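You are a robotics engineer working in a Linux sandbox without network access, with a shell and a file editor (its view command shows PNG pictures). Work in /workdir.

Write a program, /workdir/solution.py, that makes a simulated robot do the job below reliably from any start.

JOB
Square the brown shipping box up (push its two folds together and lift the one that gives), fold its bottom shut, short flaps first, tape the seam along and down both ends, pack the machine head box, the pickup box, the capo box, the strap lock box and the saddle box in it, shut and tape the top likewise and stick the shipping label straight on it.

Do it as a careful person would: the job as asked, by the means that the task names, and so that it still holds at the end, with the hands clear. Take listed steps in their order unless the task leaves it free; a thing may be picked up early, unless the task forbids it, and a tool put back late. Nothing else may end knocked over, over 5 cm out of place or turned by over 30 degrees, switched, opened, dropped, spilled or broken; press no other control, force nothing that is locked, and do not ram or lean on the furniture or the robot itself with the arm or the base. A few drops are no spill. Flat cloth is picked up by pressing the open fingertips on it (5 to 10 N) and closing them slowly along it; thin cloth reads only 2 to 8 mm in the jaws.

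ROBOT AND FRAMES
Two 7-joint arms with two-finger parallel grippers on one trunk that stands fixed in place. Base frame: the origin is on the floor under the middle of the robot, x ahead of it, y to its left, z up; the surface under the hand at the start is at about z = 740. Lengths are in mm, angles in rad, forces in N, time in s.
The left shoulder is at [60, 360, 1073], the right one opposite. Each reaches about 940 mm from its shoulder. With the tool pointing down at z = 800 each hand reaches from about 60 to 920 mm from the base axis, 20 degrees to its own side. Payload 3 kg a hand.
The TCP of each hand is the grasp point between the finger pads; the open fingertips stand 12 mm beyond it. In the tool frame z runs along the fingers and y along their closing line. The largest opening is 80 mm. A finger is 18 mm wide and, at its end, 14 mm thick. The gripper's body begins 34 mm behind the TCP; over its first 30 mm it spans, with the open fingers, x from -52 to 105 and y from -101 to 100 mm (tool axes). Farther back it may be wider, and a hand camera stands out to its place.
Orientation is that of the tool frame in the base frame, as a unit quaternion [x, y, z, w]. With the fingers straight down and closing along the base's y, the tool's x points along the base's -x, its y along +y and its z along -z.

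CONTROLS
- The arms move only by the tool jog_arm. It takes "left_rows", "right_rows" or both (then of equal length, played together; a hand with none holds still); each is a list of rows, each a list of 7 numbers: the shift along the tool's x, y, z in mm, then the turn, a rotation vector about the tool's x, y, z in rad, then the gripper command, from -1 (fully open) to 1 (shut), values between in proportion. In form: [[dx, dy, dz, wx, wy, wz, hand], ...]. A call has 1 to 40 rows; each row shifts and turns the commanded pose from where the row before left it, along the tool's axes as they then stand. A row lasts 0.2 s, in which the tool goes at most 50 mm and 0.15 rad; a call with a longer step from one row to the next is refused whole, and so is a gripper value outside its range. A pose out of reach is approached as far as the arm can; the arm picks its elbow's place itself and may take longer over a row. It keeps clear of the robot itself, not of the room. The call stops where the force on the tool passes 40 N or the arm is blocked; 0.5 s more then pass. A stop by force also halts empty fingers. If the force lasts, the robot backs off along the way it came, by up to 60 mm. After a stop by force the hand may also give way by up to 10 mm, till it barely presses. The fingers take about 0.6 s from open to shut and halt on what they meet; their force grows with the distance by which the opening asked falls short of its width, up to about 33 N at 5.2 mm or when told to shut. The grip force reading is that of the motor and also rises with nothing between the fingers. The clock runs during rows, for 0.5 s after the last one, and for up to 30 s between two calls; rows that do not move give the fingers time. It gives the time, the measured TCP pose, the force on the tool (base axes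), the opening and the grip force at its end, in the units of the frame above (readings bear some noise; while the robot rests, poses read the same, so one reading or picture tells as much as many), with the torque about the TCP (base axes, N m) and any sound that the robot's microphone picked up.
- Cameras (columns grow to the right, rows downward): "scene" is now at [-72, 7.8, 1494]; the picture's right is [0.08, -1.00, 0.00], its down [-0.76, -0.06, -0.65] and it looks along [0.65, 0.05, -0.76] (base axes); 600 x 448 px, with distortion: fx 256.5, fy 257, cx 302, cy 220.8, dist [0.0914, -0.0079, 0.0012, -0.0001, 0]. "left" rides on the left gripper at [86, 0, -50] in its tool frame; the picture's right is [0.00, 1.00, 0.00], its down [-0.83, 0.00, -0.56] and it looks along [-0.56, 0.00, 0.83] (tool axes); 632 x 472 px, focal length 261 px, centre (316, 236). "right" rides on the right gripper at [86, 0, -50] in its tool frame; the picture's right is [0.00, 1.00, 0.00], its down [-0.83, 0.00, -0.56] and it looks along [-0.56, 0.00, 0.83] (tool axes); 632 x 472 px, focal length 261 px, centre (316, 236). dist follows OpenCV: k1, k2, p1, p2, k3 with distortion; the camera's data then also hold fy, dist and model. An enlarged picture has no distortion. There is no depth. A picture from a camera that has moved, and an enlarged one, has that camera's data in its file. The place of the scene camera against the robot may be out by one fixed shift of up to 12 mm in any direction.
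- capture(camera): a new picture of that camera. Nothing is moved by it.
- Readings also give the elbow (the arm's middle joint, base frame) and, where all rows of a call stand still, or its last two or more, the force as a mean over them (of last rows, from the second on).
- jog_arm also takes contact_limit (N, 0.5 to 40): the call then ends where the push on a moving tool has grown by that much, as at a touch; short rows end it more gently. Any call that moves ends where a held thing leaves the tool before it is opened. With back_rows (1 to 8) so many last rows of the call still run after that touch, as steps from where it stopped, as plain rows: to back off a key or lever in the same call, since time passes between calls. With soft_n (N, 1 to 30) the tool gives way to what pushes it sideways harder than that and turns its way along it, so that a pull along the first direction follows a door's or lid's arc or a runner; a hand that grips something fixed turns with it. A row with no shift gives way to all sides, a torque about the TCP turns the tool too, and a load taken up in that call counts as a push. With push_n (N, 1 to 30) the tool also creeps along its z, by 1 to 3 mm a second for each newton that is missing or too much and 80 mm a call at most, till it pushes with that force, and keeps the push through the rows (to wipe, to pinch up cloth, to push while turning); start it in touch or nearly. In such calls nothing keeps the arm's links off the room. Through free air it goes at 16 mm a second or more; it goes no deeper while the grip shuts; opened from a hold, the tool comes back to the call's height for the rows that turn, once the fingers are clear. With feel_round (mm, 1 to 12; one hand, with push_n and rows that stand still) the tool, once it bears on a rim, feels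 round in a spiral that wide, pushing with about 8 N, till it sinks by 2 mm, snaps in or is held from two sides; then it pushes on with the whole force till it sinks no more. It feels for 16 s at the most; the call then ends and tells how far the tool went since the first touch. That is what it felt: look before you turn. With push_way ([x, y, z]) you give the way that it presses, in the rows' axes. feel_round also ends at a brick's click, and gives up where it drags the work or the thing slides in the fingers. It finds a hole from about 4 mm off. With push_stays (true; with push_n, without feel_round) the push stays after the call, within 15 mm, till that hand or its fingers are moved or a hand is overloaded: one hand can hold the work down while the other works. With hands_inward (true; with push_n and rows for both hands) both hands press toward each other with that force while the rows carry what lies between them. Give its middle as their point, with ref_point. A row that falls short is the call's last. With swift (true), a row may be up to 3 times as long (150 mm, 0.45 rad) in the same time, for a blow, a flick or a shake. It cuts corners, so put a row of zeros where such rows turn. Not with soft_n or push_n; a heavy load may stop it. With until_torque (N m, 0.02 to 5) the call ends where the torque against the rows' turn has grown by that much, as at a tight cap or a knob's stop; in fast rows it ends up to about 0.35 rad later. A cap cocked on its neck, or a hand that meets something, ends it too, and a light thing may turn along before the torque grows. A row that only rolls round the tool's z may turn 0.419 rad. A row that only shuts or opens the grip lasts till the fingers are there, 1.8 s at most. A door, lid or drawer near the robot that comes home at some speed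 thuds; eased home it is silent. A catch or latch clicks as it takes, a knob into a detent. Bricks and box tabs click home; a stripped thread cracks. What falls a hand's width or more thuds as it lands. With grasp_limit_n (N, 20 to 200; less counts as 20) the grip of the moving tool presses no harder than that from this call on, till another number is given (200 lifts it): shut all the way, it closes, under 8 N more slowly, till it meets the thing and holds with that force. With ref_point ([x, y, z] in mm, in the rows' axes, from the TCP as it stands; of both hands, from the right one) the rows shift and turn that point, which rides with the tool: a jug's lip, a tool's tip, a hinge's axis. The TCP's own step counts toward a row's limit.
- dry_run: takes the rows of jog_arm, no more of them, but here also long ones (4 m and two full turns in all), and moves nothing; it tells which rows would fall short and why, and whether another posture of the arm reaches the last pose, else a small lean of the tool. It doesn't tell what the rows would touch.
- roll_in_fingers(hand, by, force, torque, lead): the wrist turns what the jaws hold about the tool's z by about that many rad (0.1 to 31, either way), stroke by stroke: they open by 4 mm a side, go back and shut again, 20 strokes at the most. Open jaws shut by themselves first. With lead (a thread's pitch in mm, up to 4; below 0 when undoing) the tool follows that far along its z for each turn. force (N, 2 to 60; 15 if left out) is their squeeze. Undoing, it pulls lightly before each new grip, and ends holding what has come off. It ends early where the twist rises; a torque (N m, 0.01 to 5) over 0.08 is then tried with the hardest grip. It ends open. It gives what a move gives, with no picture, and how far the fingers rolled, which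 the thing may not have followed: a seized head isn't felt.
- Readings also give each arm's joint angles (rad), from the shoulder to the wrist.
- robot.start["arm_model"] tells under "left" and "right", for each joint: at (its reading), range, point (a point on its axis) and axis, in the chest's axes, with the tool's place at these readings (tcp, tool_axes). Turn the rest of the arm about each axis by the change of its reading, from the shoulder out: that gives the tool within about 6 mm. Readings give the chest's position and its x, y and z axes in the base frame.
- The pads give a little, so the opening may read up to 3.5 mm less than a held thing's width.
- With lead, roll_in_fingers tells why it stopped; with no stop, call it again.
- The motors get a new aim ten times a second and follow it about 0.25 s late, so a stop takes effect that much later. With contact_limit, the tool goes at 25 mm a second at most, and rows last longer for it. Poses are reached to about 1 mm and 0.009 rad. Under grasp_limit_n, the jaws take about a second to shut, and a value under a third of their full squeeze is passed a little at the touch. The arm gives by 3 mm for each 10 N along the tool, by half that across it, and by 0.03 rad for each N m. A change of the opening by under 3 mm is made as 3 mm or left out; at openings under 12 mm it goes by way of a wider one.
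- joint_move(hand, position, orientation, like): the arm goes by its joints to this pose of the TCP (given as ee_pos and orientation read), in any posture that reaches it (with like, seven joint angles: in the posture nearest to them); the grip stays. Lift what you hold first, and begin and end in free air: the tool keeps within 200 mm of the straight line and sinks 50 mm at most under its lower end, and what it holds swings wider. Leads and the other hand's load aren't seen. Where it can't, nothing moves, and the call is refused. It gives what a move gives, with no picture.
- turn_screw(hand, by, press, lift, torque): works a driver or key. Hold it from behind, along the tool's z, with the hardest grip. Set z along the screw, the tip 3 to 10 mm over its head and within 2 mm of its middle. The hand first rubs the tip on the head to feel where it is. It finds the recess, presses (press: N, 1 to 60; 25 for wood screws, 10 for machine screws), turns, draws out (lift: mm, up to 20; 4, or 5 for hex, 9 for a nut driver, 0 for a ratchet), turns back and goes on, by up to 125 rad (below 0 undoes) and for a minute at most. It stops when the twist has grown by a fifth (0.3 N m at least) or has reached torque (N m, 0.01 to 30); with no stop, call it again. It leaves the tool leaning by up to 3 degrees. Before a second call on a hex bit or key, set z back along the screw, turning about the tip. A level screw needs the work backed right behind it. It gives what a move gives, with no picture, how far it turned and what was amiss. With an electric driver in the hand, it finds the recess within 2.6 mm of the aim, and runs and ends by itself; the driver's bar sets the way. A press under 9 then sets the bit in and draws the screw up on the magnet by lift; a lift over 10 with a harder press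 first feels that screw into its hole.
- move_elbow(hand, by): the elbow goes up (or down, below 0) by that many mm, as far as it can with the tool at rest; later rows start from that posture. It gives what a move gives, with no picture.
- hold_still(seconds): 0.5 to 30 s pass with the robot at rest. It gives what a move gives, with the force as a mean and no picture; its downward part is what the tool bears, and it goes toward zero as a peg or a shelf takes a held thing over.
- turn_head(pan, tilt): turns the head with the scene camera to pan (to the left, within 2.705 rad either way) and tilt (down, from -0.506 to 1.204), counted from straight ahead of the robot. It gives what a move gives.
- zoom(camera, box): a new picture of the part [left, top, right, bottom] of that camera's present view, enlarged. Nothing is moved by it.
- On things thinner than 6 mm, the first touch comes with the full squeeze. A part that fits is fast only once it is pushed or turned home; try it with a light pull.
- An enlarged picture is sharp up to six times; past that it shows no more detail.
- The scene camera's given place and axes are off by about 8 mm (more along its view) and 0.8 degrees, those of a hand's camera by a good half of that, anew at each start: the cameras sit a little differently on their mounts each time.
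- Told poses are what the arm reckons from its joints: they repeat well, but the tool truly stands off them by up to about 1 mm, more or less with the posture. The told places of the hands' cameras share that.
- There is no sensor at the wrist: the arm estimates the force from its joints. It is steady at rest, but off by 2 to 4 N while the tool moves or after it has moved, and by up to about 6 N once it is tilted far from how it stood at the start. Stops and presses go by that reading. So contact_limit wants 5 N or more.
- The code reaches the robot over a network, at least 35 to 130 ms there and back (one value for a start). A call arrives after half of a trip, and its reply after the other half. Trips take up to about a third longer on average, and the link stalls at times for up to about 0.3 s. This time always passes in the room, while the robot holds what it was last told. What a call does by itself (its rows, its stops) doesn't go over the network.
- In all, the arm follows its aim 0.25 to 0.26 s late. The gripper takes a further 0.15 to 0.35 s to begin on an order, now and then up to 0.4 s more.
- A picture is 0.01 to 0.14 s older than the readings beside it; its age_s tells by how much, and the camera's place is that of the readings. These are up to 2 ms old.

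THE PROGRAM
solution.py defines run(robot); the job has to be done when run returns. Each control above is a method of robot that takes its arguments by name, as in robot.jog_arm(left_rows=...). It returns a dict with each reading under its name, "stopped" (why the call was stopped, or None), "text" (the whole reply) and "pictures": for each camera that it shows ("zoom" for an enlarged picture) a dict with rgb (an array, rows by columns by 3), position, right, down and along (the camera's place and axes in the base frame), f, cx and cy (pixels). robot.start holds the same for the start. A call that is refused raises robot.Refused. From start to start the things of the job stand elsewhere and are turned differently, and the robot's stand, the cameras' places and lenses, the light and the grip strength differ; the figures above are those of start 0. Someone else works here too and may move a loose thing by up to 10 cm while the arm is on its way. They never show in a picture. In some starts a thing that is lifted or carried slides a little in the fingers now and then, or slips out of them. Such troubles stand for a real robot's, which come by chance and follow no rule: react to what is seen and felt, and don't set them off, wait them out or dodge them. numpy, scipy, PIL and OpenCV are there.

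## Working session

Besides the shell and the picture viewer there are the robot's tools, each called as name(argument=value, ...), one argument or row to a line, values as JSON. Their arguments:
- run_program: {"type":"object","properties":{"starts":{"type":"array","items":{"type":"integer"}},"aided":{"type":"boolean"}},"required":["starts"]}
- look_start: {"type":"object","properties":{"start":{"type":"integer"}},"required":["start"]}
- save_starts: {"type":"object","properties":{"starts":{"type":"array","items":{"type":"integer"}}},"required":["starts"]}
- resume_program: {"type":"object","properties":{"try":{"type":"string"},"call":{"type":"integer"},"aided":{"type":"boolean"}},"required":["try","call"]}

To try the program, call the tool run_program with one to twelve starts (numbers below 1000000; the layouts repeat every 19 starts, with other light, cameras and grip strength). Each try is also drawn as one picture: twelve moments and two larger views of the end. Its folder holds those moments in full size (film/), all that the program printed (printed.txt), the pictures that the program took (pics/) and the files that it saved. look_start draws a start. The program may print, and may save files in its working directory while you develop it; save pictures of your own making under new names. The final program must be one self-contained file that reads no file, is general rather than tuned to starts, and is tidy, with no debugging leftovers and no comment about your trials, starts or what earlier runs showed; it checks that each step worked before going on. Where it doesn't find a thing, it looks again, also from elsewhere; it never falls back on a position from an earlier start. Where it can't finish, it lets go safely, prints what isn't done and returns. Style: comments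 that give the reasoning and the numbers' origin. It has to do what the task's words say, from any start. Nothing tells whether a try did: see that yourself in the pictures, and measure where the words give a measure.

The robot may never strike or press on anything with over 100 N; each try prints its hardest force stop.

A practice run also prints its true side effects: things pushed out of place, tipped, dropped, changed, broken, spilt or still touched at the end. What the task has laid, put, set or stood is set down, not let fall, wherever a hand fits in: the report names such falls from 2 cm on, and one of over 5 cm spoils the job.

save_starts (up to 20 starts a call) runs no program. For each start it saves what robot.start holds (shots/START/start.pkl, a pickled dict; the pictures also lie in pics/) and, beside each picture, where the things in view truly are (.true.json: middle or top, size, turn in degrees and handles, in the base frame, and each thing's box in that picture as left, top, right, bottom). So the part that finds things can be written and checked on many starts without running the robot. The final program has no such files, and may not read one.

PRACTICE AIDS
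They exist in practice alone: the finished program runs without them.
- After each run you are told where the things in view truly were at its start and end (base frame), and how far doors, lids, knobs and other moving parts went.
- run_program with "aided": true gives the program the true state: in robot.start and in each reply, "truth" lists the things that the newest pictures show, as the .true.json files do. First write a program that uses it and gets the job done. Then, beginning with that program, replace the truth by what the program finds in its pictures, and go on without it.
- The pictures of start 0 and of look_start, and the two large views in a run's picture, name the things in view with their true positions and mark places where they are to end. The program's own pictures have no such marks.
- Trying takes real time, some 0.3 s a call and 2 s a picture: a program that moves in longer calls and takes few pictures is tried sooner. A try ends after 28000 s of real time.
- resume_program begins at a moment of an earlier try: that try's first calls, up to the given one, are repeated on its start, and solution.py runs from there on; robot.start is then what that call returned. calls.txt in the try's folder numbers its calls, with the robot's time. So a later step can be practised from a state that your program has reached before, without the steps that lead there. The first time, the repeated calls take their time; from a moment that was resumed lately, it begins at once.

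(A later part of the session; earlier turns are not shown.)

```bash
cd /workdir; ls; wc -l src/* dev/*.py; cat mk.sh
```

```text
__pycache__
dev
mk.sh
old
pics
runs
shots
solution.py
src
start0
  143 src/a_geom.py
  299 src/b_arm.py
  165 src/c_rig.py
   78 src/d_things.py
   39 src/e_sight.py
  307 src/f_moves.py
  354 src/g_job.py
    6 src/h_run.py
   70 dev/fake.py
   23 dev/layouts.py
   14 dev/mont.py
   21 dev/ortho.py
    6 dev/pics.py
   25 dev/study.py
  137 dev/truth.py
   56 dev/world.py
 1743 total
#!/bin/bash
# ./mk.sh 'python lines' : development build with the harness;  ./mk.sh final : the plain program
cd /workdir
if [ "$1" == final ]; then cat src/*.py > solution.py; else (cat src/*.py dev/world.py dev/truth.py; for a in "$@"; do if [ -f "$a" ]; then cat "$a"; else echo "$a"; fi; done) > solution.py; fi
python3 -m py_compile solution.py; date
```

```bash
cd /workdir; cat src/a_geom.py src/b_arm.py
```

```text
"""Erect a shipping carton, tape it, pack five small boxes in it, close it and label it.

Lengths are in mm and angles in degrees, except joint angles and the robot's rows (rad).
A pose is a pair (position, rotation matrix) in the base frame.
"""
import math

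import cv2
import numpy as np
from scipy.optimize import least_squares
from scipy.spatial.transform import Rotation

X, Y, Z = np.eye(3)
HANDS = ("left", "right")
ORIGIN = (np.zeros(3), np.eye(3))
TABLE = 740.0   # the bench's top, as the task gives it


class Failed(Exception):
    """A step did not work out; the text says what was seen or felt."""


# ---------------------------------------------------------------- geometry

def unit(v):
    v = np.asarray(v, float)
    return v / np.linalg.norm(v)


def sin(deg):
    return math.sin(math.radians(deg))


def cos(deg):
    return math.cos(math.radians(deg))


def wrap(deg, period=360.0):
    return (deg + period / 2) % period - period / 2


def heading(v):
    return math.degrees(math.atan2(v[1], v[0]))


def slope(deg):
    """The direction that rises by deg from x."""
    return np.array([cos(deg), 0.0, sin(deg)])


def rot(axis, deg):
    return Rotation.from_rotvec(unit(axis) * math.radians(deg)).as_matrix()


def frame(z, x):
    """The rotation whose z axis is z and whose x axis comes nearest to x."""
    z = unit(z)
    x = unit(np.asarray(x, float) - z * np.dot(x, z))
    return np.column_stack([x, np.cross(z, x), z])


def turn_between(R0, R1):
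    """The turn from R0 to R1 as a rotation vector in R0's axes (rad)."""
    return Rotation.from_matrix(R0.T @ R1).as_rotvec()


def compose(a, b):
    return a[0] + a[1] @ b[0], a[1] @ b[1]


def inverse(a):
    return -a[1].T @ a[0], a[1].T


def place(pose, points):
    """Points given in a pose's frame, in the base frame."""
    return np.asarray(points, float) @ pose[1].T + pose[0]


def local(pose, points):
    return (np.asarray(points, float) - pose[0]) @ pose[1]


def spot(point, yaw=0.0):
    """An upright pose."""
    return np.asarray(point, float), rot(Z, yaw)


def within(base, phases):
    """A plan given in the frame base, in the base frame. A plan is a list of phases {hand: poses}."""
    return [{hand: [compose(base, pose) for pose in poses] for hand, poses in phase.items()} for phase in phases]


def chain(phases):
    """A plan as one path for each of its hands; a hand waits through the phases without it."""
    paths = {}
    for hand in HANDS:
        own = [phase[hand] for phase in phases if hand in phase]
        for phase in phases if own else []:
            path = paths.setdefault(hand, [])
            path += phase.get(hand) or (path[-1:] or own[0][:1]) * len(next(iter(phase.values())))
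    return paths


def apart(a, b):
    """How far two poses are from each other, in mm and in degrees."""
    return np.linalg.norm(a[0] - b[0]), math.degrees(np.linalg.norm(turn_between(a[1], b[1])))


def shifted(pose, by):
    return pose[0] + by, pose[1]


def tool_at(point, R, feature):
    """The tool pose that brings a point of the hand (tool axes) to a point of the room."""
    return np.asarray(point, float) - R @ np.asarray(feature, float), R


def between(a, b, share):
    turn = Rotation.from_rotvec(turn_between(a[1], b[1]) * share).as_matrix()
    return a[0] + (b[0] - a[0]) * share, a[1] @ turn


def densify(paths, step, turn):
    """Cuts the legs of equally long paths into pieces of at most step mm and turn rad.

    Returns the poses after each piece, and for each the index of the waypoint it leads to.
    """
    out, legs = {hand: [] for hand in paths}, []
    for k in range(1, len(next(iter(paths.values())))):
        n = max(max(np.linalg.norm(p[k][0] - p[k - 1][0]) / step,
                    np.linalg.norm(turn_between(p[k - 1][1], p[k][1])) / turn) for p in paths.values())
        n = max(1, math.ceil(n - 1e-6))
        legs += [k] * n
        for hand, p in paths.items():
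            out[hand] += [between(p[k - 1], p[k], (i + 1) / n) for i in range(n)]
    return out, legs


def steps(a, b, size):
    """Values from a to b, both included, at most size apart."""
    return np.linspace(a, b, max(1, math.ceil(abs(b - a) / size)) + 1)


# ---------------------------------------------------------------- the arms' model and posture planning

# The hand in tool axes. The fingertips are 12 beyond the TCP and 18 wide; the body is a bar of
# 38 x 200; a block sits on its -x side, and the camera on a stalk on its +x side.
TIP, FINGER_HALF_WIDTH, FINGER_THICK = 12.0, 9.0, 14.0
HAND_BALLS = ([(0, y, z, 25) for y in (-80, -48, -16, 16, 48, 80) for z in (-57, -86)]
              + [(-36, 0, -56, 22), (-36, 0, -76, 22), (93, 0, -64, 21), (58, 0, -79, 12)])
JOINT_MARGIN = 0.12   # rad; nearer to a limit the controller leaves the least-motion rule
ARM_GAP = 15.0        # what the arms are to keep from the room and from each other


class Arm:
    """Kinematics of one arm for many postures at once, and its shape as a set of balls."""

    def __init__(self, model, chest):
        self.at = np.array(model["at"])
        self.low, self.high = np.array(model["range"]).T
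        self.points = np.array(model["point"]) + chest
        self.axes = np.array([unit(a) for a in model["axis"]])
        self.tool = (np.array(model["tcp"]) + chest,
                     Rotation.from_matrix(np.array(model["tool_axes"]).T).as_matrix())
        self.cross = np.array([np.cross(np.eye(3), a) for a in self.axes])
        shoulder, upper, elbow, wrist = self.points[[0, 2, 3, 4]]
        fore = self.axes[4] * np.sign(self.axes[4] @ (wrist - elbow))
        links = [(0, shoulder - 150 * Z, 75), (0, shoulder - 270 * Z, 90),
                 (1, shoulder + 0.45 * (upper - shoulder), 65), (2, shoulder + 0.8 * (upper - shoulder), 65),
                 (3, wrist - 300 * fore, 65), (4, wrist - 215 * fore, 62), (5, wrist, 51),
                 (5, place(self.tool, [0, 0, -232]), 52), (5, place(self.tool, [0, 0, -185]), 50),
                 (6, place(self.tool, [0, 0, -135]), 47)]
        for side in (-1, 1):   # the joints' drums, and the forearm's bridge, taken on both sides
            links += [(1, shoulder + 70 * side * self.axes[1], 66), (2, elbow + 55 * side * self.axes[3], 60),
                      (4, wrist - 125 * fore + 60 * side * self.axes[5], 48),
                      (4, wrist + 70 * side * self.axes[5], 51), (6, place(self.tool, [0, 68 * side, -130]), 26)]
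        self.links = sorted(links, key=lambda ball: ball[0])
        self.opening = 80.0
        self.load = []   # balls (x, y, z, radius in tool axes) round what the hand holds

    def frames(self, Q):
        """Each link's motion from the model's posture, as turns (n, 7, 3, 3) and shifts (n, 7, 3)."""
        angle = (Q - self.at)[..., None, None]
        own = np.eye(3) + np.sin(angle) * self.cross + (1 - np.cos(angle)) * (self.cross @ self.cross)
        own_shift = self.points - np.einsum("njab,jb->nja", own, self.points)
        turns, shifts = own.copy(), own_shift.copy()
        for j in range(1, 7):
            turns[:, j] = turns[:, j - 1] @ own[:, j]
            shifts[:, j] = shifts[:, j - 1] + np.einsum("nab,nb->na", turns[:, j - 1], own_shift[:, j])
        return turns, shifts

    def pose(self, q):
        turns, shifts = self.frames(np.asarray(q)[None])
        return compose((shifts[0, 6], turns[0, 6]), self.tool)

    def step_to(self, Q, pose, damping=1e-5):
        """One least-motion step of the postures Q towards a pose; also how far off they were."""
        turns, shifts = self.frames(Q)
        p, R = turns[:, 6] @ self.tool[0] + shifts[:, 6], turns[:, 6] @ self.tool[1]
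        axes = np.einsum("njab,jb->nja", turns, self.axes)
        points = np.einsum("njab,jb->nja", turns, self.points) + shifts
        Jt = np.concatenate([np.cross(axes, p[:, None] - points) / 1000, axes], axis=2)
        error = np.hstack([(pose[0] - p) / 1000, Rotation.from_matrix(pose[1] @ R.transpose(0, 2, 1)).as_rotvec()])
        dq = (Jt @ np.linalg.solve(Jt.transpose(0, 2, 1) @ Jt + damping * np.eye(6), error[..., None]))[..., 0]
        dq *= np.minimum(1, 0.5 / (np.abs(dq).max(axis=1, keepdims=True) + 1e-9))
        return Q + dq, np.linalg.norm(error, axis=1)

    def postures(self, pose, near, rng):
        """A spread of postures that reach a pose: random ones drawn to it, then their neighbours."""
        Q = np.vstack([near, near + rng.normal(0, 0.5, (30, 7)), rng.uniform(self.low, self.high, (220, 7))])
        for rounds in (35, 12):
            for _ in range(rounds):
                Q, off = self.step_to(np.clip(Q, self.low + JOINT_MARGIN, self.high - JOINT_MARGIN), pose, 1e-3)
            Q = Q[off < 2e-3]
            Q = Q[~np.tril(np.abs(Q[:, None] - Q).max(axis=2) < 0.1, -1).any(axis=1)]
            if rounds == 12 or not len(Q):
                return Q
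            Q = np.vstack([Q] + [Q + rng.normal(0, 0.35, Q.shape) for _ in range(4)])

    def follow(self, Q, poses):
        """The postures (n, t, 7) in which the controller would take the tool through the poses.

        Also gives each one's reserve: under 0 it meets a joint's limit or a singular posture.
        """
        track, reserve = [], np.full(len(Q), 9.0)
        for pose in poses:
            before = Q
            for _ in range(3):
                Q, off = self.step_to(Q, pose)
            margin = np.minimum(Q - self.low, self.high - Q).min(axis=1)
            reserve = np.minimum.reduce([reserve, margin / JOINT_MARGIN - 1, (2e-3 - off) * 2e3,
                                         (0.42 - np.abs(Q - before).max(axis=1)) * 8, (Q[:, 3] - 0.6) * 4])
            track.append(Q)
        return np.stack(track, axis=1), reserve

    def balls(self, Q):
        """Centres (n, k, 3), radii and link numbers of the balls; 7 is the hand, 8 its fingers and load."""
        fingers = [(0, side * (self.opening / 2 + out), z, radius)
                   for side in (-1, 1) for out, z, radius in ((7, 2, 11), (12, -20, 14))]
        rows = (self.links + [(7, place(self.tool, b[:3]), b[3]) for b in HAND_BALLS]
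                + [(8, place(self.tool, b[:3]), b[3]) for b in fingers + self.load])
        link = np.array([row[0] for row in rows])
        turns, shifts = self.frames(Q)
        own = np.minimum(link, 6)
        centres = np.einsum("nkab,kb->nka", turns[:, own], np.array([row[1] for row in rows])) + shifts[:, own]
        return centres, np.array([row[2] for row in rows], float), link


def ball_gap(a, ra, b, rb):
    """The least gap between two sets of balls, for each of n moments."""
    square = ((a * a).sum(-1)[:, :, None] + (b * b).sum(-1)[:, None] - 2 * a @ b.transpose(0, 2, 1))
    return (np.sqrt(np.maximum(square, 0)) - ra[:, None] - rb).min(axis=(1, 2))


class Solid:
    """A part of a thing: a block, or with round=True a cylinder about its z. Sizes are halves."""

    def __init__(self, centre, half, colour=None, turn=np.eye(3), round=False):
        self.pose, self.half = (np.asarray(centre, float), turn), np.asarray(half, float)
        self.colour, self.round = colour, round

    def gaps(self, points):
        out = np.abs(local(self.pose, points))
        if self.round:
            out = np.stack([np.hypot(out[..., 0], out[..., 1]), out[..., 2]], axis=-1) - self.half[1:]
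        else:
            out = out - self.half
        return np.linalg.norm(np.maximum(out, 0), axis=-1) + np.minimum(out.max(-1), 0)


class Room:
    """What the arms must keep clear of: the bench's top, the wall at the left, and the things."""

    def __init__(self):
        self.wall = (np.array([0.0, 520.0, 0.0]), -Y)   # a point and the normal; cautious until it is seen
        self.front = (np.array([450.0, 0.0, 0.0]), X)   # the bench's near edge, likewise
        self.things = {}                               # name: (pose, solids)

    def gaps(self, centres, radii, skip=()):
        gap = (centres - self.wall[0]) @ self.wall[1]
        if "bench" not in skip:
            gap = np.minimum(gap, centres[..., 2] - TABLE)
        for name, (pose, solids) in self.things.items():
            if name not in skip:
                points = local(pose, centres)
                gap = np.minimum.reduce([gap] + [solid.gaps(points) for solid in solids])
        return gap - radii

    def space(self, pose, half, skip):
        """How far a footprint of that half length and width would be from the things; under 0 if off the bench."""
        points = place(pose, [(x, y, 20) for x in steps(-half[0], half[0], 25) for y in steps(-half[1], half[1], 25)])
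        inside = ((points - self.front[0]) @ self.front[1]).min()
        return self.gaps(points, 0, ["bench", *skip]).min() if inside > 0 else inside


class Planner:
    """Picks postures for tool paths, and finds free ways from one posture to another."""

    def __init__(self, start, room):
        chest = np.array(start["chest position"])
        self.arms = {hand: Arm(start["arm_model"][hand], chest) for hand in HANDS}
        self.room = room
        self.rng = np.random.default_rng(0)

    def clearance(self, hand, Q, touch=None):
        """How far the postures Q keep from the room and from the arm's own base and upper arm.

        With touch (names of things) the hand is at work on them, along a path that the step
        itself lays out: the hand is not held off those things, nor the fingers off the bench.
        """
        centres, radii, link = self.arms[hand].balls(Q)

        def from_room(links, skip=()):
            mine = np.isin(link, links)
            return self.room.gaps(centres[:, mine], radii[mine], skip).min(axis=1)

        def from_own(links, others):
            mine, theirs = np.isin(link, links), np.isin(link, others)
            return ball_gap(centres[:, mine], radii[mine], centres[:, theirs], radii[theirs])

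        # The hand's balls are generous by a few mm and its place is known exactly: at work it may come nearer.
        nearer, skip = (0, []) if touch is None else (ARM_GAP, list(touch))
        return np.minimum.reduce([
            from_room([2, 3]), from_room([4, 5, 6], skip), from_room([4, 5, 6]) + nearer, from_room([7], skip) + nearer,
            from_room([8], skip if touch is None else skip + ["bench"]) + nearer,
            from_own([5, 6, 7, 8], [0, 1]), from_own([7, 8], [2, 3])])

    def shape(self, hand, Q, at_work=False):
        """An arm's balls as (centres, radii); at work the hands may come nearer to each other, as to the room."""
        centres, radii, link = self.arms[hand].balls(Q)
        return centres, radii - at_work * ARM_GAP / 2 * (link >= 7)

    def mutual(self, left, right):
        return ball_gap(*self.shape("left", left), *self.shape("right", right))

    def guard(self, hand, now, poses):
        """Refuses a move that would take the arm's links into the wall or the bench.

        At a joint's limit the controller swings the elbow in a way that cannot be foreseen.
        """
        arm = self.arms[hand]
        track = np.vstack([now, arm.follow(now[None], poses)[0][0]])
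        margins = np.minimum(track - arm.low, arm.high - track).min(axis=1)
        if margins.min() < min(0.02, margins[0] - 0.01):
            raise Failed(f"the {hand} arm would meet a joint's limit")
        centres, radii, link = arm.balls(track)
        links = (link >= 2) & (link < 7)
        gaps = self.room.gaps(centres[:, links], radii[links], self.room.things).min(axis=1)
        if gaps.min() < min(0, gaps[0] - 2):
            raise Failed(f"the {hand} arm would touch the wall or the bench")

    def tracks(self, hand, poses, now, touch, stay=False):
        """The usable ways to play the poses as (worth, track), best first; with stay, from now alone."""
        arm = self.arms[hand]
        Q = now[None] if stay else arm.postures(poses[0], now, self.rng)
        if not len(Q):
            return []
        tracks, reserve = arm.follow(Q, poses)
        found = []
        for track, spare in zip(tracks, reserve):
            if spare > -0.5:
                spare = min(spare, self.clearance(hand, track, touch).min() / ARM_GAP - 1, 1.5)
                found.append((spare - 0.08 * np.abs(track[0] - now).sum(), spare, track))
        return sorted((f for f in found if f[1] > -0.5), key=lambda f: -f[0])

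    def choose(self, phases, now, touch, stay=()):
        """Postures for a plan: (reserve, {hand: track}), or (-9, None).

        A hand that is not in the first phase stays as it is until its own, and gets there by the joints.
        """
        dense, legs = densify({hand: [p[0]] + p for hand, p in chain(phases).items()}, 30, 0.12)
        ends = np.cumsum([len(next(iter(phase.values()))) for phase in phases])
        options = {}
        for hand in HANDS:
            found = [(9, 9, np.tile(now[hand], (len(legs), 1)))]
            if hand in dense:
                found = self.tracks(hand, dense[hand], now[hand], touch, hand in stay)[:40]
                joins = next(k for k, phase in enumerate(phases) if hand in phase)
                for _, _, track in found if joins else []:
                    track[:np.searchsorted(legs, ends[joins - 1], "right")] = now[hand]
            options[hand] = [(*option, self.shape(hand, option[2], True)) for option in found]
        best = (-99, -9, None)
        for worth_l, spare_l, left, shape_l in options["left"]:
            for worth_r, spare_r, right, shape_r in options["right"]:
                if min(worth_l, worth_r) > best[0]:
                    spare = min(spare_l, spare_r, ball_gap(*shape_l, *shape_r).min() / ARM_GAP - 1)
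                    worth = spare + min(worth_l - spare_l, worth_r - spare_r)
                    if spare > -0.5 and worth > best[0]:
                        best = (worth, spare, {"left": left, "right": right})
        return best[1:]

    def way(self, hand, now, goal, direct=True):
        """Joint waypoints from the present posture to the goal, clear of everything, or None."""
        arm, other = self.arms[hand], now["left" if hand == "right" else "right"]

        def gaps(Q):
            pair = (Q, other[None]) if hand == "left" else (other[None], Q)
            return np.minimum(self.clearance(hand, Q), self.mutual(*pair))

        ends = np.array([now[hand], goal])
        end_gaps = gaps(ends) - 3

        def free(a, b):
            # Near its ends the way may be as tight as they are; elsewhere it keeps a wide berth.
            Q = np.linspace(a, b, 2 + int(np.abs(b - a).sum() / 0.06))
            need = (end_gaps + 40 * np.abs(Q[:, None] - ends).max(axis=2)).min(axis=1)
            return bool(np.all(gaps(Q) >= np.minimum(need, 2 * ARM_GAP)))

        if direct and free(*ends):
            return [goal]
        trees = [([ends[0]], [-1]), ([ends[1]], [-1])]
        for k in range(2500):   # two trees of free postures grow until they see each other
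            (nodes, parents), (far_nodes, far_parents) = trees[k % 2], trees[1 - k % 2]
            aim = ends[0] + (ends[1] - ends[0]) * self.rng.random() + self.rng.normal(0, 0.4 + k / 1500, 7)
            aim = np.clip(aim, arm.low + JOINT_MARGIN, arm.high - JOINT_MARGIN)
            i = int(np.argmin(np.linalg.norm(np.array(nodes) - aim, axis=1)))
            new = nodes[i] + (aim - nodes[i]) * min(1, 0.8 / np.linalg.norm(aim - nodes[i]))
            if not free(nodes[i], new):
                continue
            nodes.append(new)
            parents.append(i)
            j = int(np.argmin(np.linalg.norm(np.array(far_nodes) - new, axis=1)))
            if free(new, far_nodes[j]):
                halves = [self.branch(nodes, parents, len(nodes) - 1), self.branch(far_nodes, far_parents, j)]
                chain = halves[k % 2][::-1] + halves[1 - k % 2]
                short, i = [], 0
                while i < len(chain) - 1:
                    i = next(j for j in range(len(chain) - 1 - (i == 0), i, -1)
                             if j == i + 1 or free(chain[i], chain[j]))
                    short.append(chain[i])
                return short
        return None

    @staticmethod
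    def branch(nodes, parents, i):
        chain = []
        while i >= 0:
            chain.append(nodes[i])
            i = parents[i]
        return chain
```

```bash
cd /workdir; cat src/c_rig.py src/d_things.py src/e_sight.py src/h_run.py
```

```text
# ---------------------------------------------------------------- driving the robot

ROW_STEP, ROW_TURN = 45.0, 0.14   # a little under the limits of a row
PARKED = {"left": np.array([0.1, -1.1, 0.0, 2.65, 0.0, 1.55, 0.1]),
          "right": np.array([-0.5, -1.1, 0.0, 2.65, 0.0, 1.55, -0.5])}


class Rig:
    """Moves the hands along poses in the base frame and keeps the latest readings."""

    def __init__(self, robot):
        self.robot, self.reply = robot, robot.start
        self.room = Room()
        self.planner = Planner(robot.start, self.room)
        # Rows count from the commanded pose, which under load is not the measured one.
        self.aim = {hand: self.pose(hand) for hand in HANDS}
        self.jaws = {hand: self.opening(hand) for hand in HANDS}

    def pose(self, hand):
        return (np.array(self.reply[hand + "_ee_pos"], float),
                Rotation.from_quat(self.reply[hand + "_orientation"]).as_matrix())

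    def force(self, hand):
        return np.array(self.reply[hand + "_contact_force"], float)

    def opening(self, hand):
        return float(self.reply[hand + "_grip_width"])

    def joints(self):
        return {hand: np.array(self.reply[hand + "_joint angles"], float) for hand in HANDS}

    def play(self, rows, **options):
        """Plays rows {hand: rows}, 40 to a call; returns why it stopped, or None."""
        for i in range(0, len(next(iter(rows.values()))), 40):
            self.reply = self.robot.jog_arm(**{hand + "_rows": r[i:i + 40] for hand, r in rows.items()}, **options)
            if self.reply["stopped"]:
                break
        return self.reply["stopped"]

    def move(self, paths, step=ROW_STEP, turn=ROW_TURN, jaws=None, may_stop=False, **options):
        """Takes the hands through waypoints {hand: poses}, opened to jaws {hand: mm}."""
        self.jaws.update(jaws or {})
        dense, _ = densify({hand: [self.aim[hand]] + p for hand, p in paths.items()}, step, turn)
        rows = {}
        for hand, poses in dense.items():
            self.planner.guard(hand, self.joints()[hand], poses)
            grip = float(np.clip(1 - self.jaws[hand] / 40, -1, 1))
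            rows[hand] = [[*map(float, a[1].T @ (b[0] - a[0])), *map(float, turn_between(a[1], b[1])), grip]
                          for a, b in zip([self.aim[hand]] + poses, poses)]
        stopped = self.play(rows, **options)
        for hand, poses in dense.items():
            off = np.linalg.norm(poses[-1][0] - self.pose(hand)[0])
            askew = np.linalg.norm(turn_between(poses[-1][1], self.pose(hand)[1]))
            if not stopped and (off > 20 or askew > 0.15):   # more than the arm gives under 40 N
                stopped = f"the {hand} hand fell short by {off:.0f} mm and {askew:.2f} rad"
        for hand, poses in dense.items():
            self.aim[hand] = self.pose(hand) if stopped else poses[-1]
            self.planner.arms[hand].opening = self.opening(hand)
        if stopped and not may_stop:
            raise Failed(stopped)
        return stopped

    def grip(self, jaws, **options):
        """Sets the openings {hand: mm} with the tools at rest, and waits for the fingers."""
        self.move({hand: [self.aim[hand]] * 3 for hand in jaws}, jaws=jaws, may_stop=True, **options)

    def take(self, widths, squeeze=200):
        """Shuts the hands on things {hand: width}; tells whether each holds something that wide."""
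        self.grip({hand: 0 for hand in widths}, grasp_limit_n=squeeze)
        return all(self.holds(hand, width) for hand, width in widths.items())

    def holds(self, hand, width):
        # The pads give by up to 3.5 mm; empty jaws read nothing.
        return max(width - 5, 0.6) < self.opening(hand) < width + 4

    def press(self, hand, way, force, most):
        """Edges a hand along a way until it pushes with that force; returns how far it went.

        The force is estimated from the joints and is only steady at rest, with an offset that depends
        on the last move. So it is read between steps, against its value after the first of them.
        """
        start, gone, idle = self.aim[hand], 1.5, None
        while gone <= most:
            self.move({hand: [shifted(start, gone * way)] * 2})
            idle = self.force(hand) if idle is None else idle
            missing = force - (idle - self.force(hand)) @ way
            if missing < 0.1 * force:
                return gone
            gone += float(np.clip(0.35 * missing, 1.5, 3.0))   # the arm gives by 0.3 mm or more for each N
        raise Failed(f"the {hand} hand met nothing to press on")

    def leg(self, hand, q, pose=None, splits=2):
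        """One joint move to the posture q; a move that the robot refuses is tried in halves."""
        p, R = pose or self.planner.arms[hand].pose(q)
        try:
            self.reply = self.robot.joint_move(hand=hand, position=p.tolist(), like=q.tolist(),
                                               orientation=Rotation.from_matrix(R).as_quat().tolist())
        except self.robot.Refused:
            return (splits > 0 and self.leg(hand, (self.joints()[hand] + q) / 2, None, splits - 1)
                    and self.leg(hand, q, pose, splits - 1))
        self.aim[hand] = self.pose(hand) if self.reply["stopped"] else (p, R)
        if self.reply["stopped"]:
            raise Failed(self.reply["stopped"])
        return True

    def swing(self, hand, goal, pose):
        """Goes by the joints, through free air, into the posture goal, which reaches pose."""
        for attempt in range(5):
            way = self.planner.way(hand, self.joints(), goal, direct=attempt == 0)
            if way is None:
                break
            chain = [self.joints()[hand]]
            for q in way:   # short legs, so that the robot's own way is the one that was checked
                chain += list(np.linspace(chain[-1], q, 2 + int(np.abs(q - chain[-1])[:6].max() / 1.0))[1:])
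            if all(self.leg(hand, q, pose if q is chain[-1] else None) for q in chain[1:]):
                return
        raise Failed(f"no free way for the {hand} arm")

    def park(self, hand):
        """Folds an idle arm back over its own base, out of the other's way and the head camera's."""
        if np.abs(self.joints()[hand] - PARKED[hand]).max() > 0.25:
            self.swing(hand, PARKED[hand], self.planner.arms[hand].pose(PARKED[hand]))

    def select(self, plans, jaws, touch=(), stay=()):
        """Of the plans {key: phases}, the first that has room to spare, else the roomiest: (reserve, key, tracks).

        jaws are the openings that the plans begin with. Hands in stay keep their posture; an arm that
        has no part in a plan is taken as parked.
        """
        best = (-9, None, None)
        for key, phases in plans.items():
            now = {hand: q if hand in stay or hand in chain(phases) else PARKED[hand]
                   for hand, q in self.joints().items()}
            for hand in HANDS:
                self.planner.arms[hand].opening = jaws.get(hand, self.opening(hand))
            spare, tracks = self.planner.choose(phases, now, touch, stay)
            if spare > best[0]:
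                best = (spare, key, tracks)
            if spare > 0.2:
                break
        for hand in HANDS:
            self.planner.arms[hand].opening = self.opening(hand)
        return best

    def ready(self, plans, jaws, touch=(), stay=()):
        """Brings the hands to the start of the best plan, in postures that serve for all of it; returns its key."""
        _, key, tracks = self.select(plans, jaws, touch, stay)
        if tracks is None:
            raise Failed("no posture of the arms serves for the move")
        for hand in HANDS:
            if hand not in stay and hand not in chain(plans[key]):
                self.park(hand)
        first, now = plans[key][0], self.joints()
        hands = [hand for hand in HANDS if hand in first and hand not in stay]
        if (self.planner.mutual(tracks["left"][:1], now["right"][None])
                < self.planner.mutual(now["left"][None], tracks["right"][:1])):
            hands.reverse()   # the arm whose goal is not in the other's way goes first
        for hand in hands:
            self.swing(hand, tracks[hand][0], first[hand][0])
        change = {hand: width for hand, width in jaws.items()
                  if hand in hands and abs(width - self.jaws[hand]) > 1}
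        if change:
            self.grip(change)
        return key


# ---------------------------------------------------------------- the things and their measures

# The carton, measured in close pictures. Its creases lie on the inner faces. Its frame stands on the
# bench under its middle, x along the seam. The short flaps' creases are one board lower than the long ones'.
BOARD, FLAP, WALL = 3.6, 86.0, 101.0
HALF_LONG, HALF_SHORT = 115.0, 86.0
BOTTOM_RIM = FLAP + WALL   # height of the long flaps' creases while it stands bottom up, on its top flaps
TOP_RIM = BOARD + WALL     # and once it stands on its shut bottom
SHUT = (90, 90)            # fold angles of the short and the long flaps
CARTON, TAPE_GUN, SHIPPING_LABEL, LEAFLET = "carton", "tape gun", "label", "leaflet"

# The small boxes in the order of the task: length, width, height and colour.
GOODS = {"machine head box": (110, 50, 38, "green"), "pickup box": (96, 48, 36, "blue"),
         "capo box": (90, 40, 28, "red"), "strap lock box": (70, 42, 30, "yellow"),
         "saddle box": (80, 44, 25, "purple")}

# The tape gun lies on its side. Its frame: the middle of the roller, x from the handle to the nose, z up.
ROLLER, GUN_HALF = 12.0, 29.0
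BLADE = np.array([-10.5, 25.5, 0.0])
GUN = [Solid((-105.5, 59, 0), (54, 54, GUN_HALF), "orange", round=True),
       Solid((-229.5, 33, 0), (65, 11, 14), "red"),
       Solid((0, 0, 0), (ROLLER, ROLLER, GUN_HALF), "black", round=True),
       Solid((-85, 30, -22), (85, 35, 7))]

# The label lies on its feeder. Its frame: its middle, x from the end that juts out to the other one.
# It bends at every quarter of its length; the first bend is at the feeder's edge.
LABEL_HALF, STRIP, FEEDER_HEIGHT = np.array([57.0, 46.0]), 28.5, 75.0
LABEL = [Solid((0, 0, 0), (*LABEL_HALF, 0.2), "white"),
         Solid((26, 0, -FEEDER_HEIGHT / 2), (55, 55, FEEDER_HEIGHT / 2 - 0.5), "black")]

# The leaflet is an A3 board that leans back on a prop. Its frame: the middle of its foot, y to the back.
LEAFLET_LEAN = 27.0
LEAFLET_BOARD = [Solid(rot(X, -LEAFLET_LEAN) @ [0, 2, 148.5], (210, 2, 148.5), "white", rot(X, -LEAFLET_LEAN)),
                 Solid((0, 140, 60), (210, 55, 60))]


def goods_solids(name):
    length, width, height, colour = GOODS[name]
    return [Solid((0, 0, height / 2), (length / 2, width / 2, height / 2), colour)]


def carton_solids(shear=90.0, upper=(0, 0), lower=(0, 0)):
    """The carton's twelve boards about its middle, z along its walls.

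    shear is the angle between its walls; upper and lower are the fold angles of the short and the
    long flaps at those ends.
    """
    across = rot(Z, shear) @ X
    solids = []
    for along, half, to_wall, high, kind in ((across, HALF_SHORT, HALF_LONG * X, WALL / 2 - BOARD, 0),
                                             (X, HALF_LONG, HALF_SHORT * across, WALL / 2, 1)):
        for side in (-1, 1):
            out = np.cross(Z, along) * side * (1 if kind else -1)
            middle = side * to_wall
            solids.append(Solid(middle + BOARD / 2 * out, (half, BOARD / 2, high), "brown", frame(Z, along)))
            for end, angle in ((1, upper[kind]), (-1, lower[kind])):
                way = end * cos(angle) * Z - sin(angle) * out
                face = cos(angle) * out + end * sin(angle) * Z
                solids.append(Solid(middle + end * high * Z + FLAP / 2 * way + BOARD / 2 * face,
                                    (half - 3.3 * (1 - kind), BOARD / 2, FLAP / 2), "brown", frame(way, along)))
    return solids


def moved(solids, pose):
    return [Solid(place(pose, s.pose[0]), s.half, s.colour, pose[1] @ s.pose[1], s.round) for s in solids]


def lying_carton(shear):
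    """The carton on a long wall. The frame is under the left fold's middle, x towards the right fold."""
    middle = np.array([HALF_LONG + HALF_SHORT * cos(shear), 0, BOARD + HALF_SHORT * sin(shear)])
    return moved(carton_solids(shear), (middle, rot(X, 90)))


def standing_carton(rim, shear=90.0, upper=(0, 0)):
    """The carton on one end: on its open top flaps, or on its shut bottom."""
    return moved(carton_solids(shear, upper, (0, 0) if rim == BOTTOM_RIM else SHUT), spot((rim - WALL / 2) * Z))


# ---------------------------------------------------------------- seeing

CORNERS = np.array([(i, j, k) for i in (-1, 1) for j in (-1, 1) for k in (-1, 1)], float)


def camera_pose(picture):
    axes = np.column_stack([picture["right"], picture["down"], picture["along"]])
    return np.array(picture["position"], float), Rotation.from_matrix(axes).as_matrix()


def corners(pose, solids):
    return np.vstack([place(compose(pose, solid.pose), CORNERS * solid.half) for solid in solids])


class Sight:
    def __init__(self, rig):
        self.rig, self.things = rig, rig.room.things
        self.lenses = rig.robot.start["pictures"]
        self.mounts = {hand: compose(inverse(rig.pose(hand)), camera_pose(self.lenses[hand])) for hand in HANDS}

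    def picture(self, camera, points):
        """A camera's picture, enlarged to hold the points; None if they are not in its view."""
        lens = self.lenses[camera]
        pose = camera_pose(lens) if camera == "scene" else compose(self.rig.pose(camera), self.mounts[camera])
        points = local(pose, points)
        rays = points[points[:, 2] > 10, :2] / points[points[:, 2] > 10, 2:]
        if camera == "scene":
            rays = rays * (1 + lens["dist"][0] * (rays ** 2).sum(axis=1, keepdims=True))
        size = np.array(lens["rgb"].shape[1::-1], float)
        pixels = rays * lens["f"] + [lens["cx"], lens["cy"]]
        if np.all((pixels > 0) & (pixels < size), axis=1).sum() < 0.2 * len(points):
            return None
        low, high = np.clip(pixels, 0, size).min(axis=0), np.clip(pixels, 0, size).max(axis=0)
        half = size / 2 * np.clip(((high - low) / size).max() * 1.2 + 0.03, 1 / 6, 1)
        middle = np.clip((low + high) / 2, half, size - half)
        box = [int(v) for v in (*(middle - half), *(middle + half))]
        return self.rig.robot.zoom(camera=camera, box=box)["pictures"]["zoom"]


def run(robot):
    job = Job(robot)
    for what, step, *arguments in job.steps():
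        step(*arguments)
```

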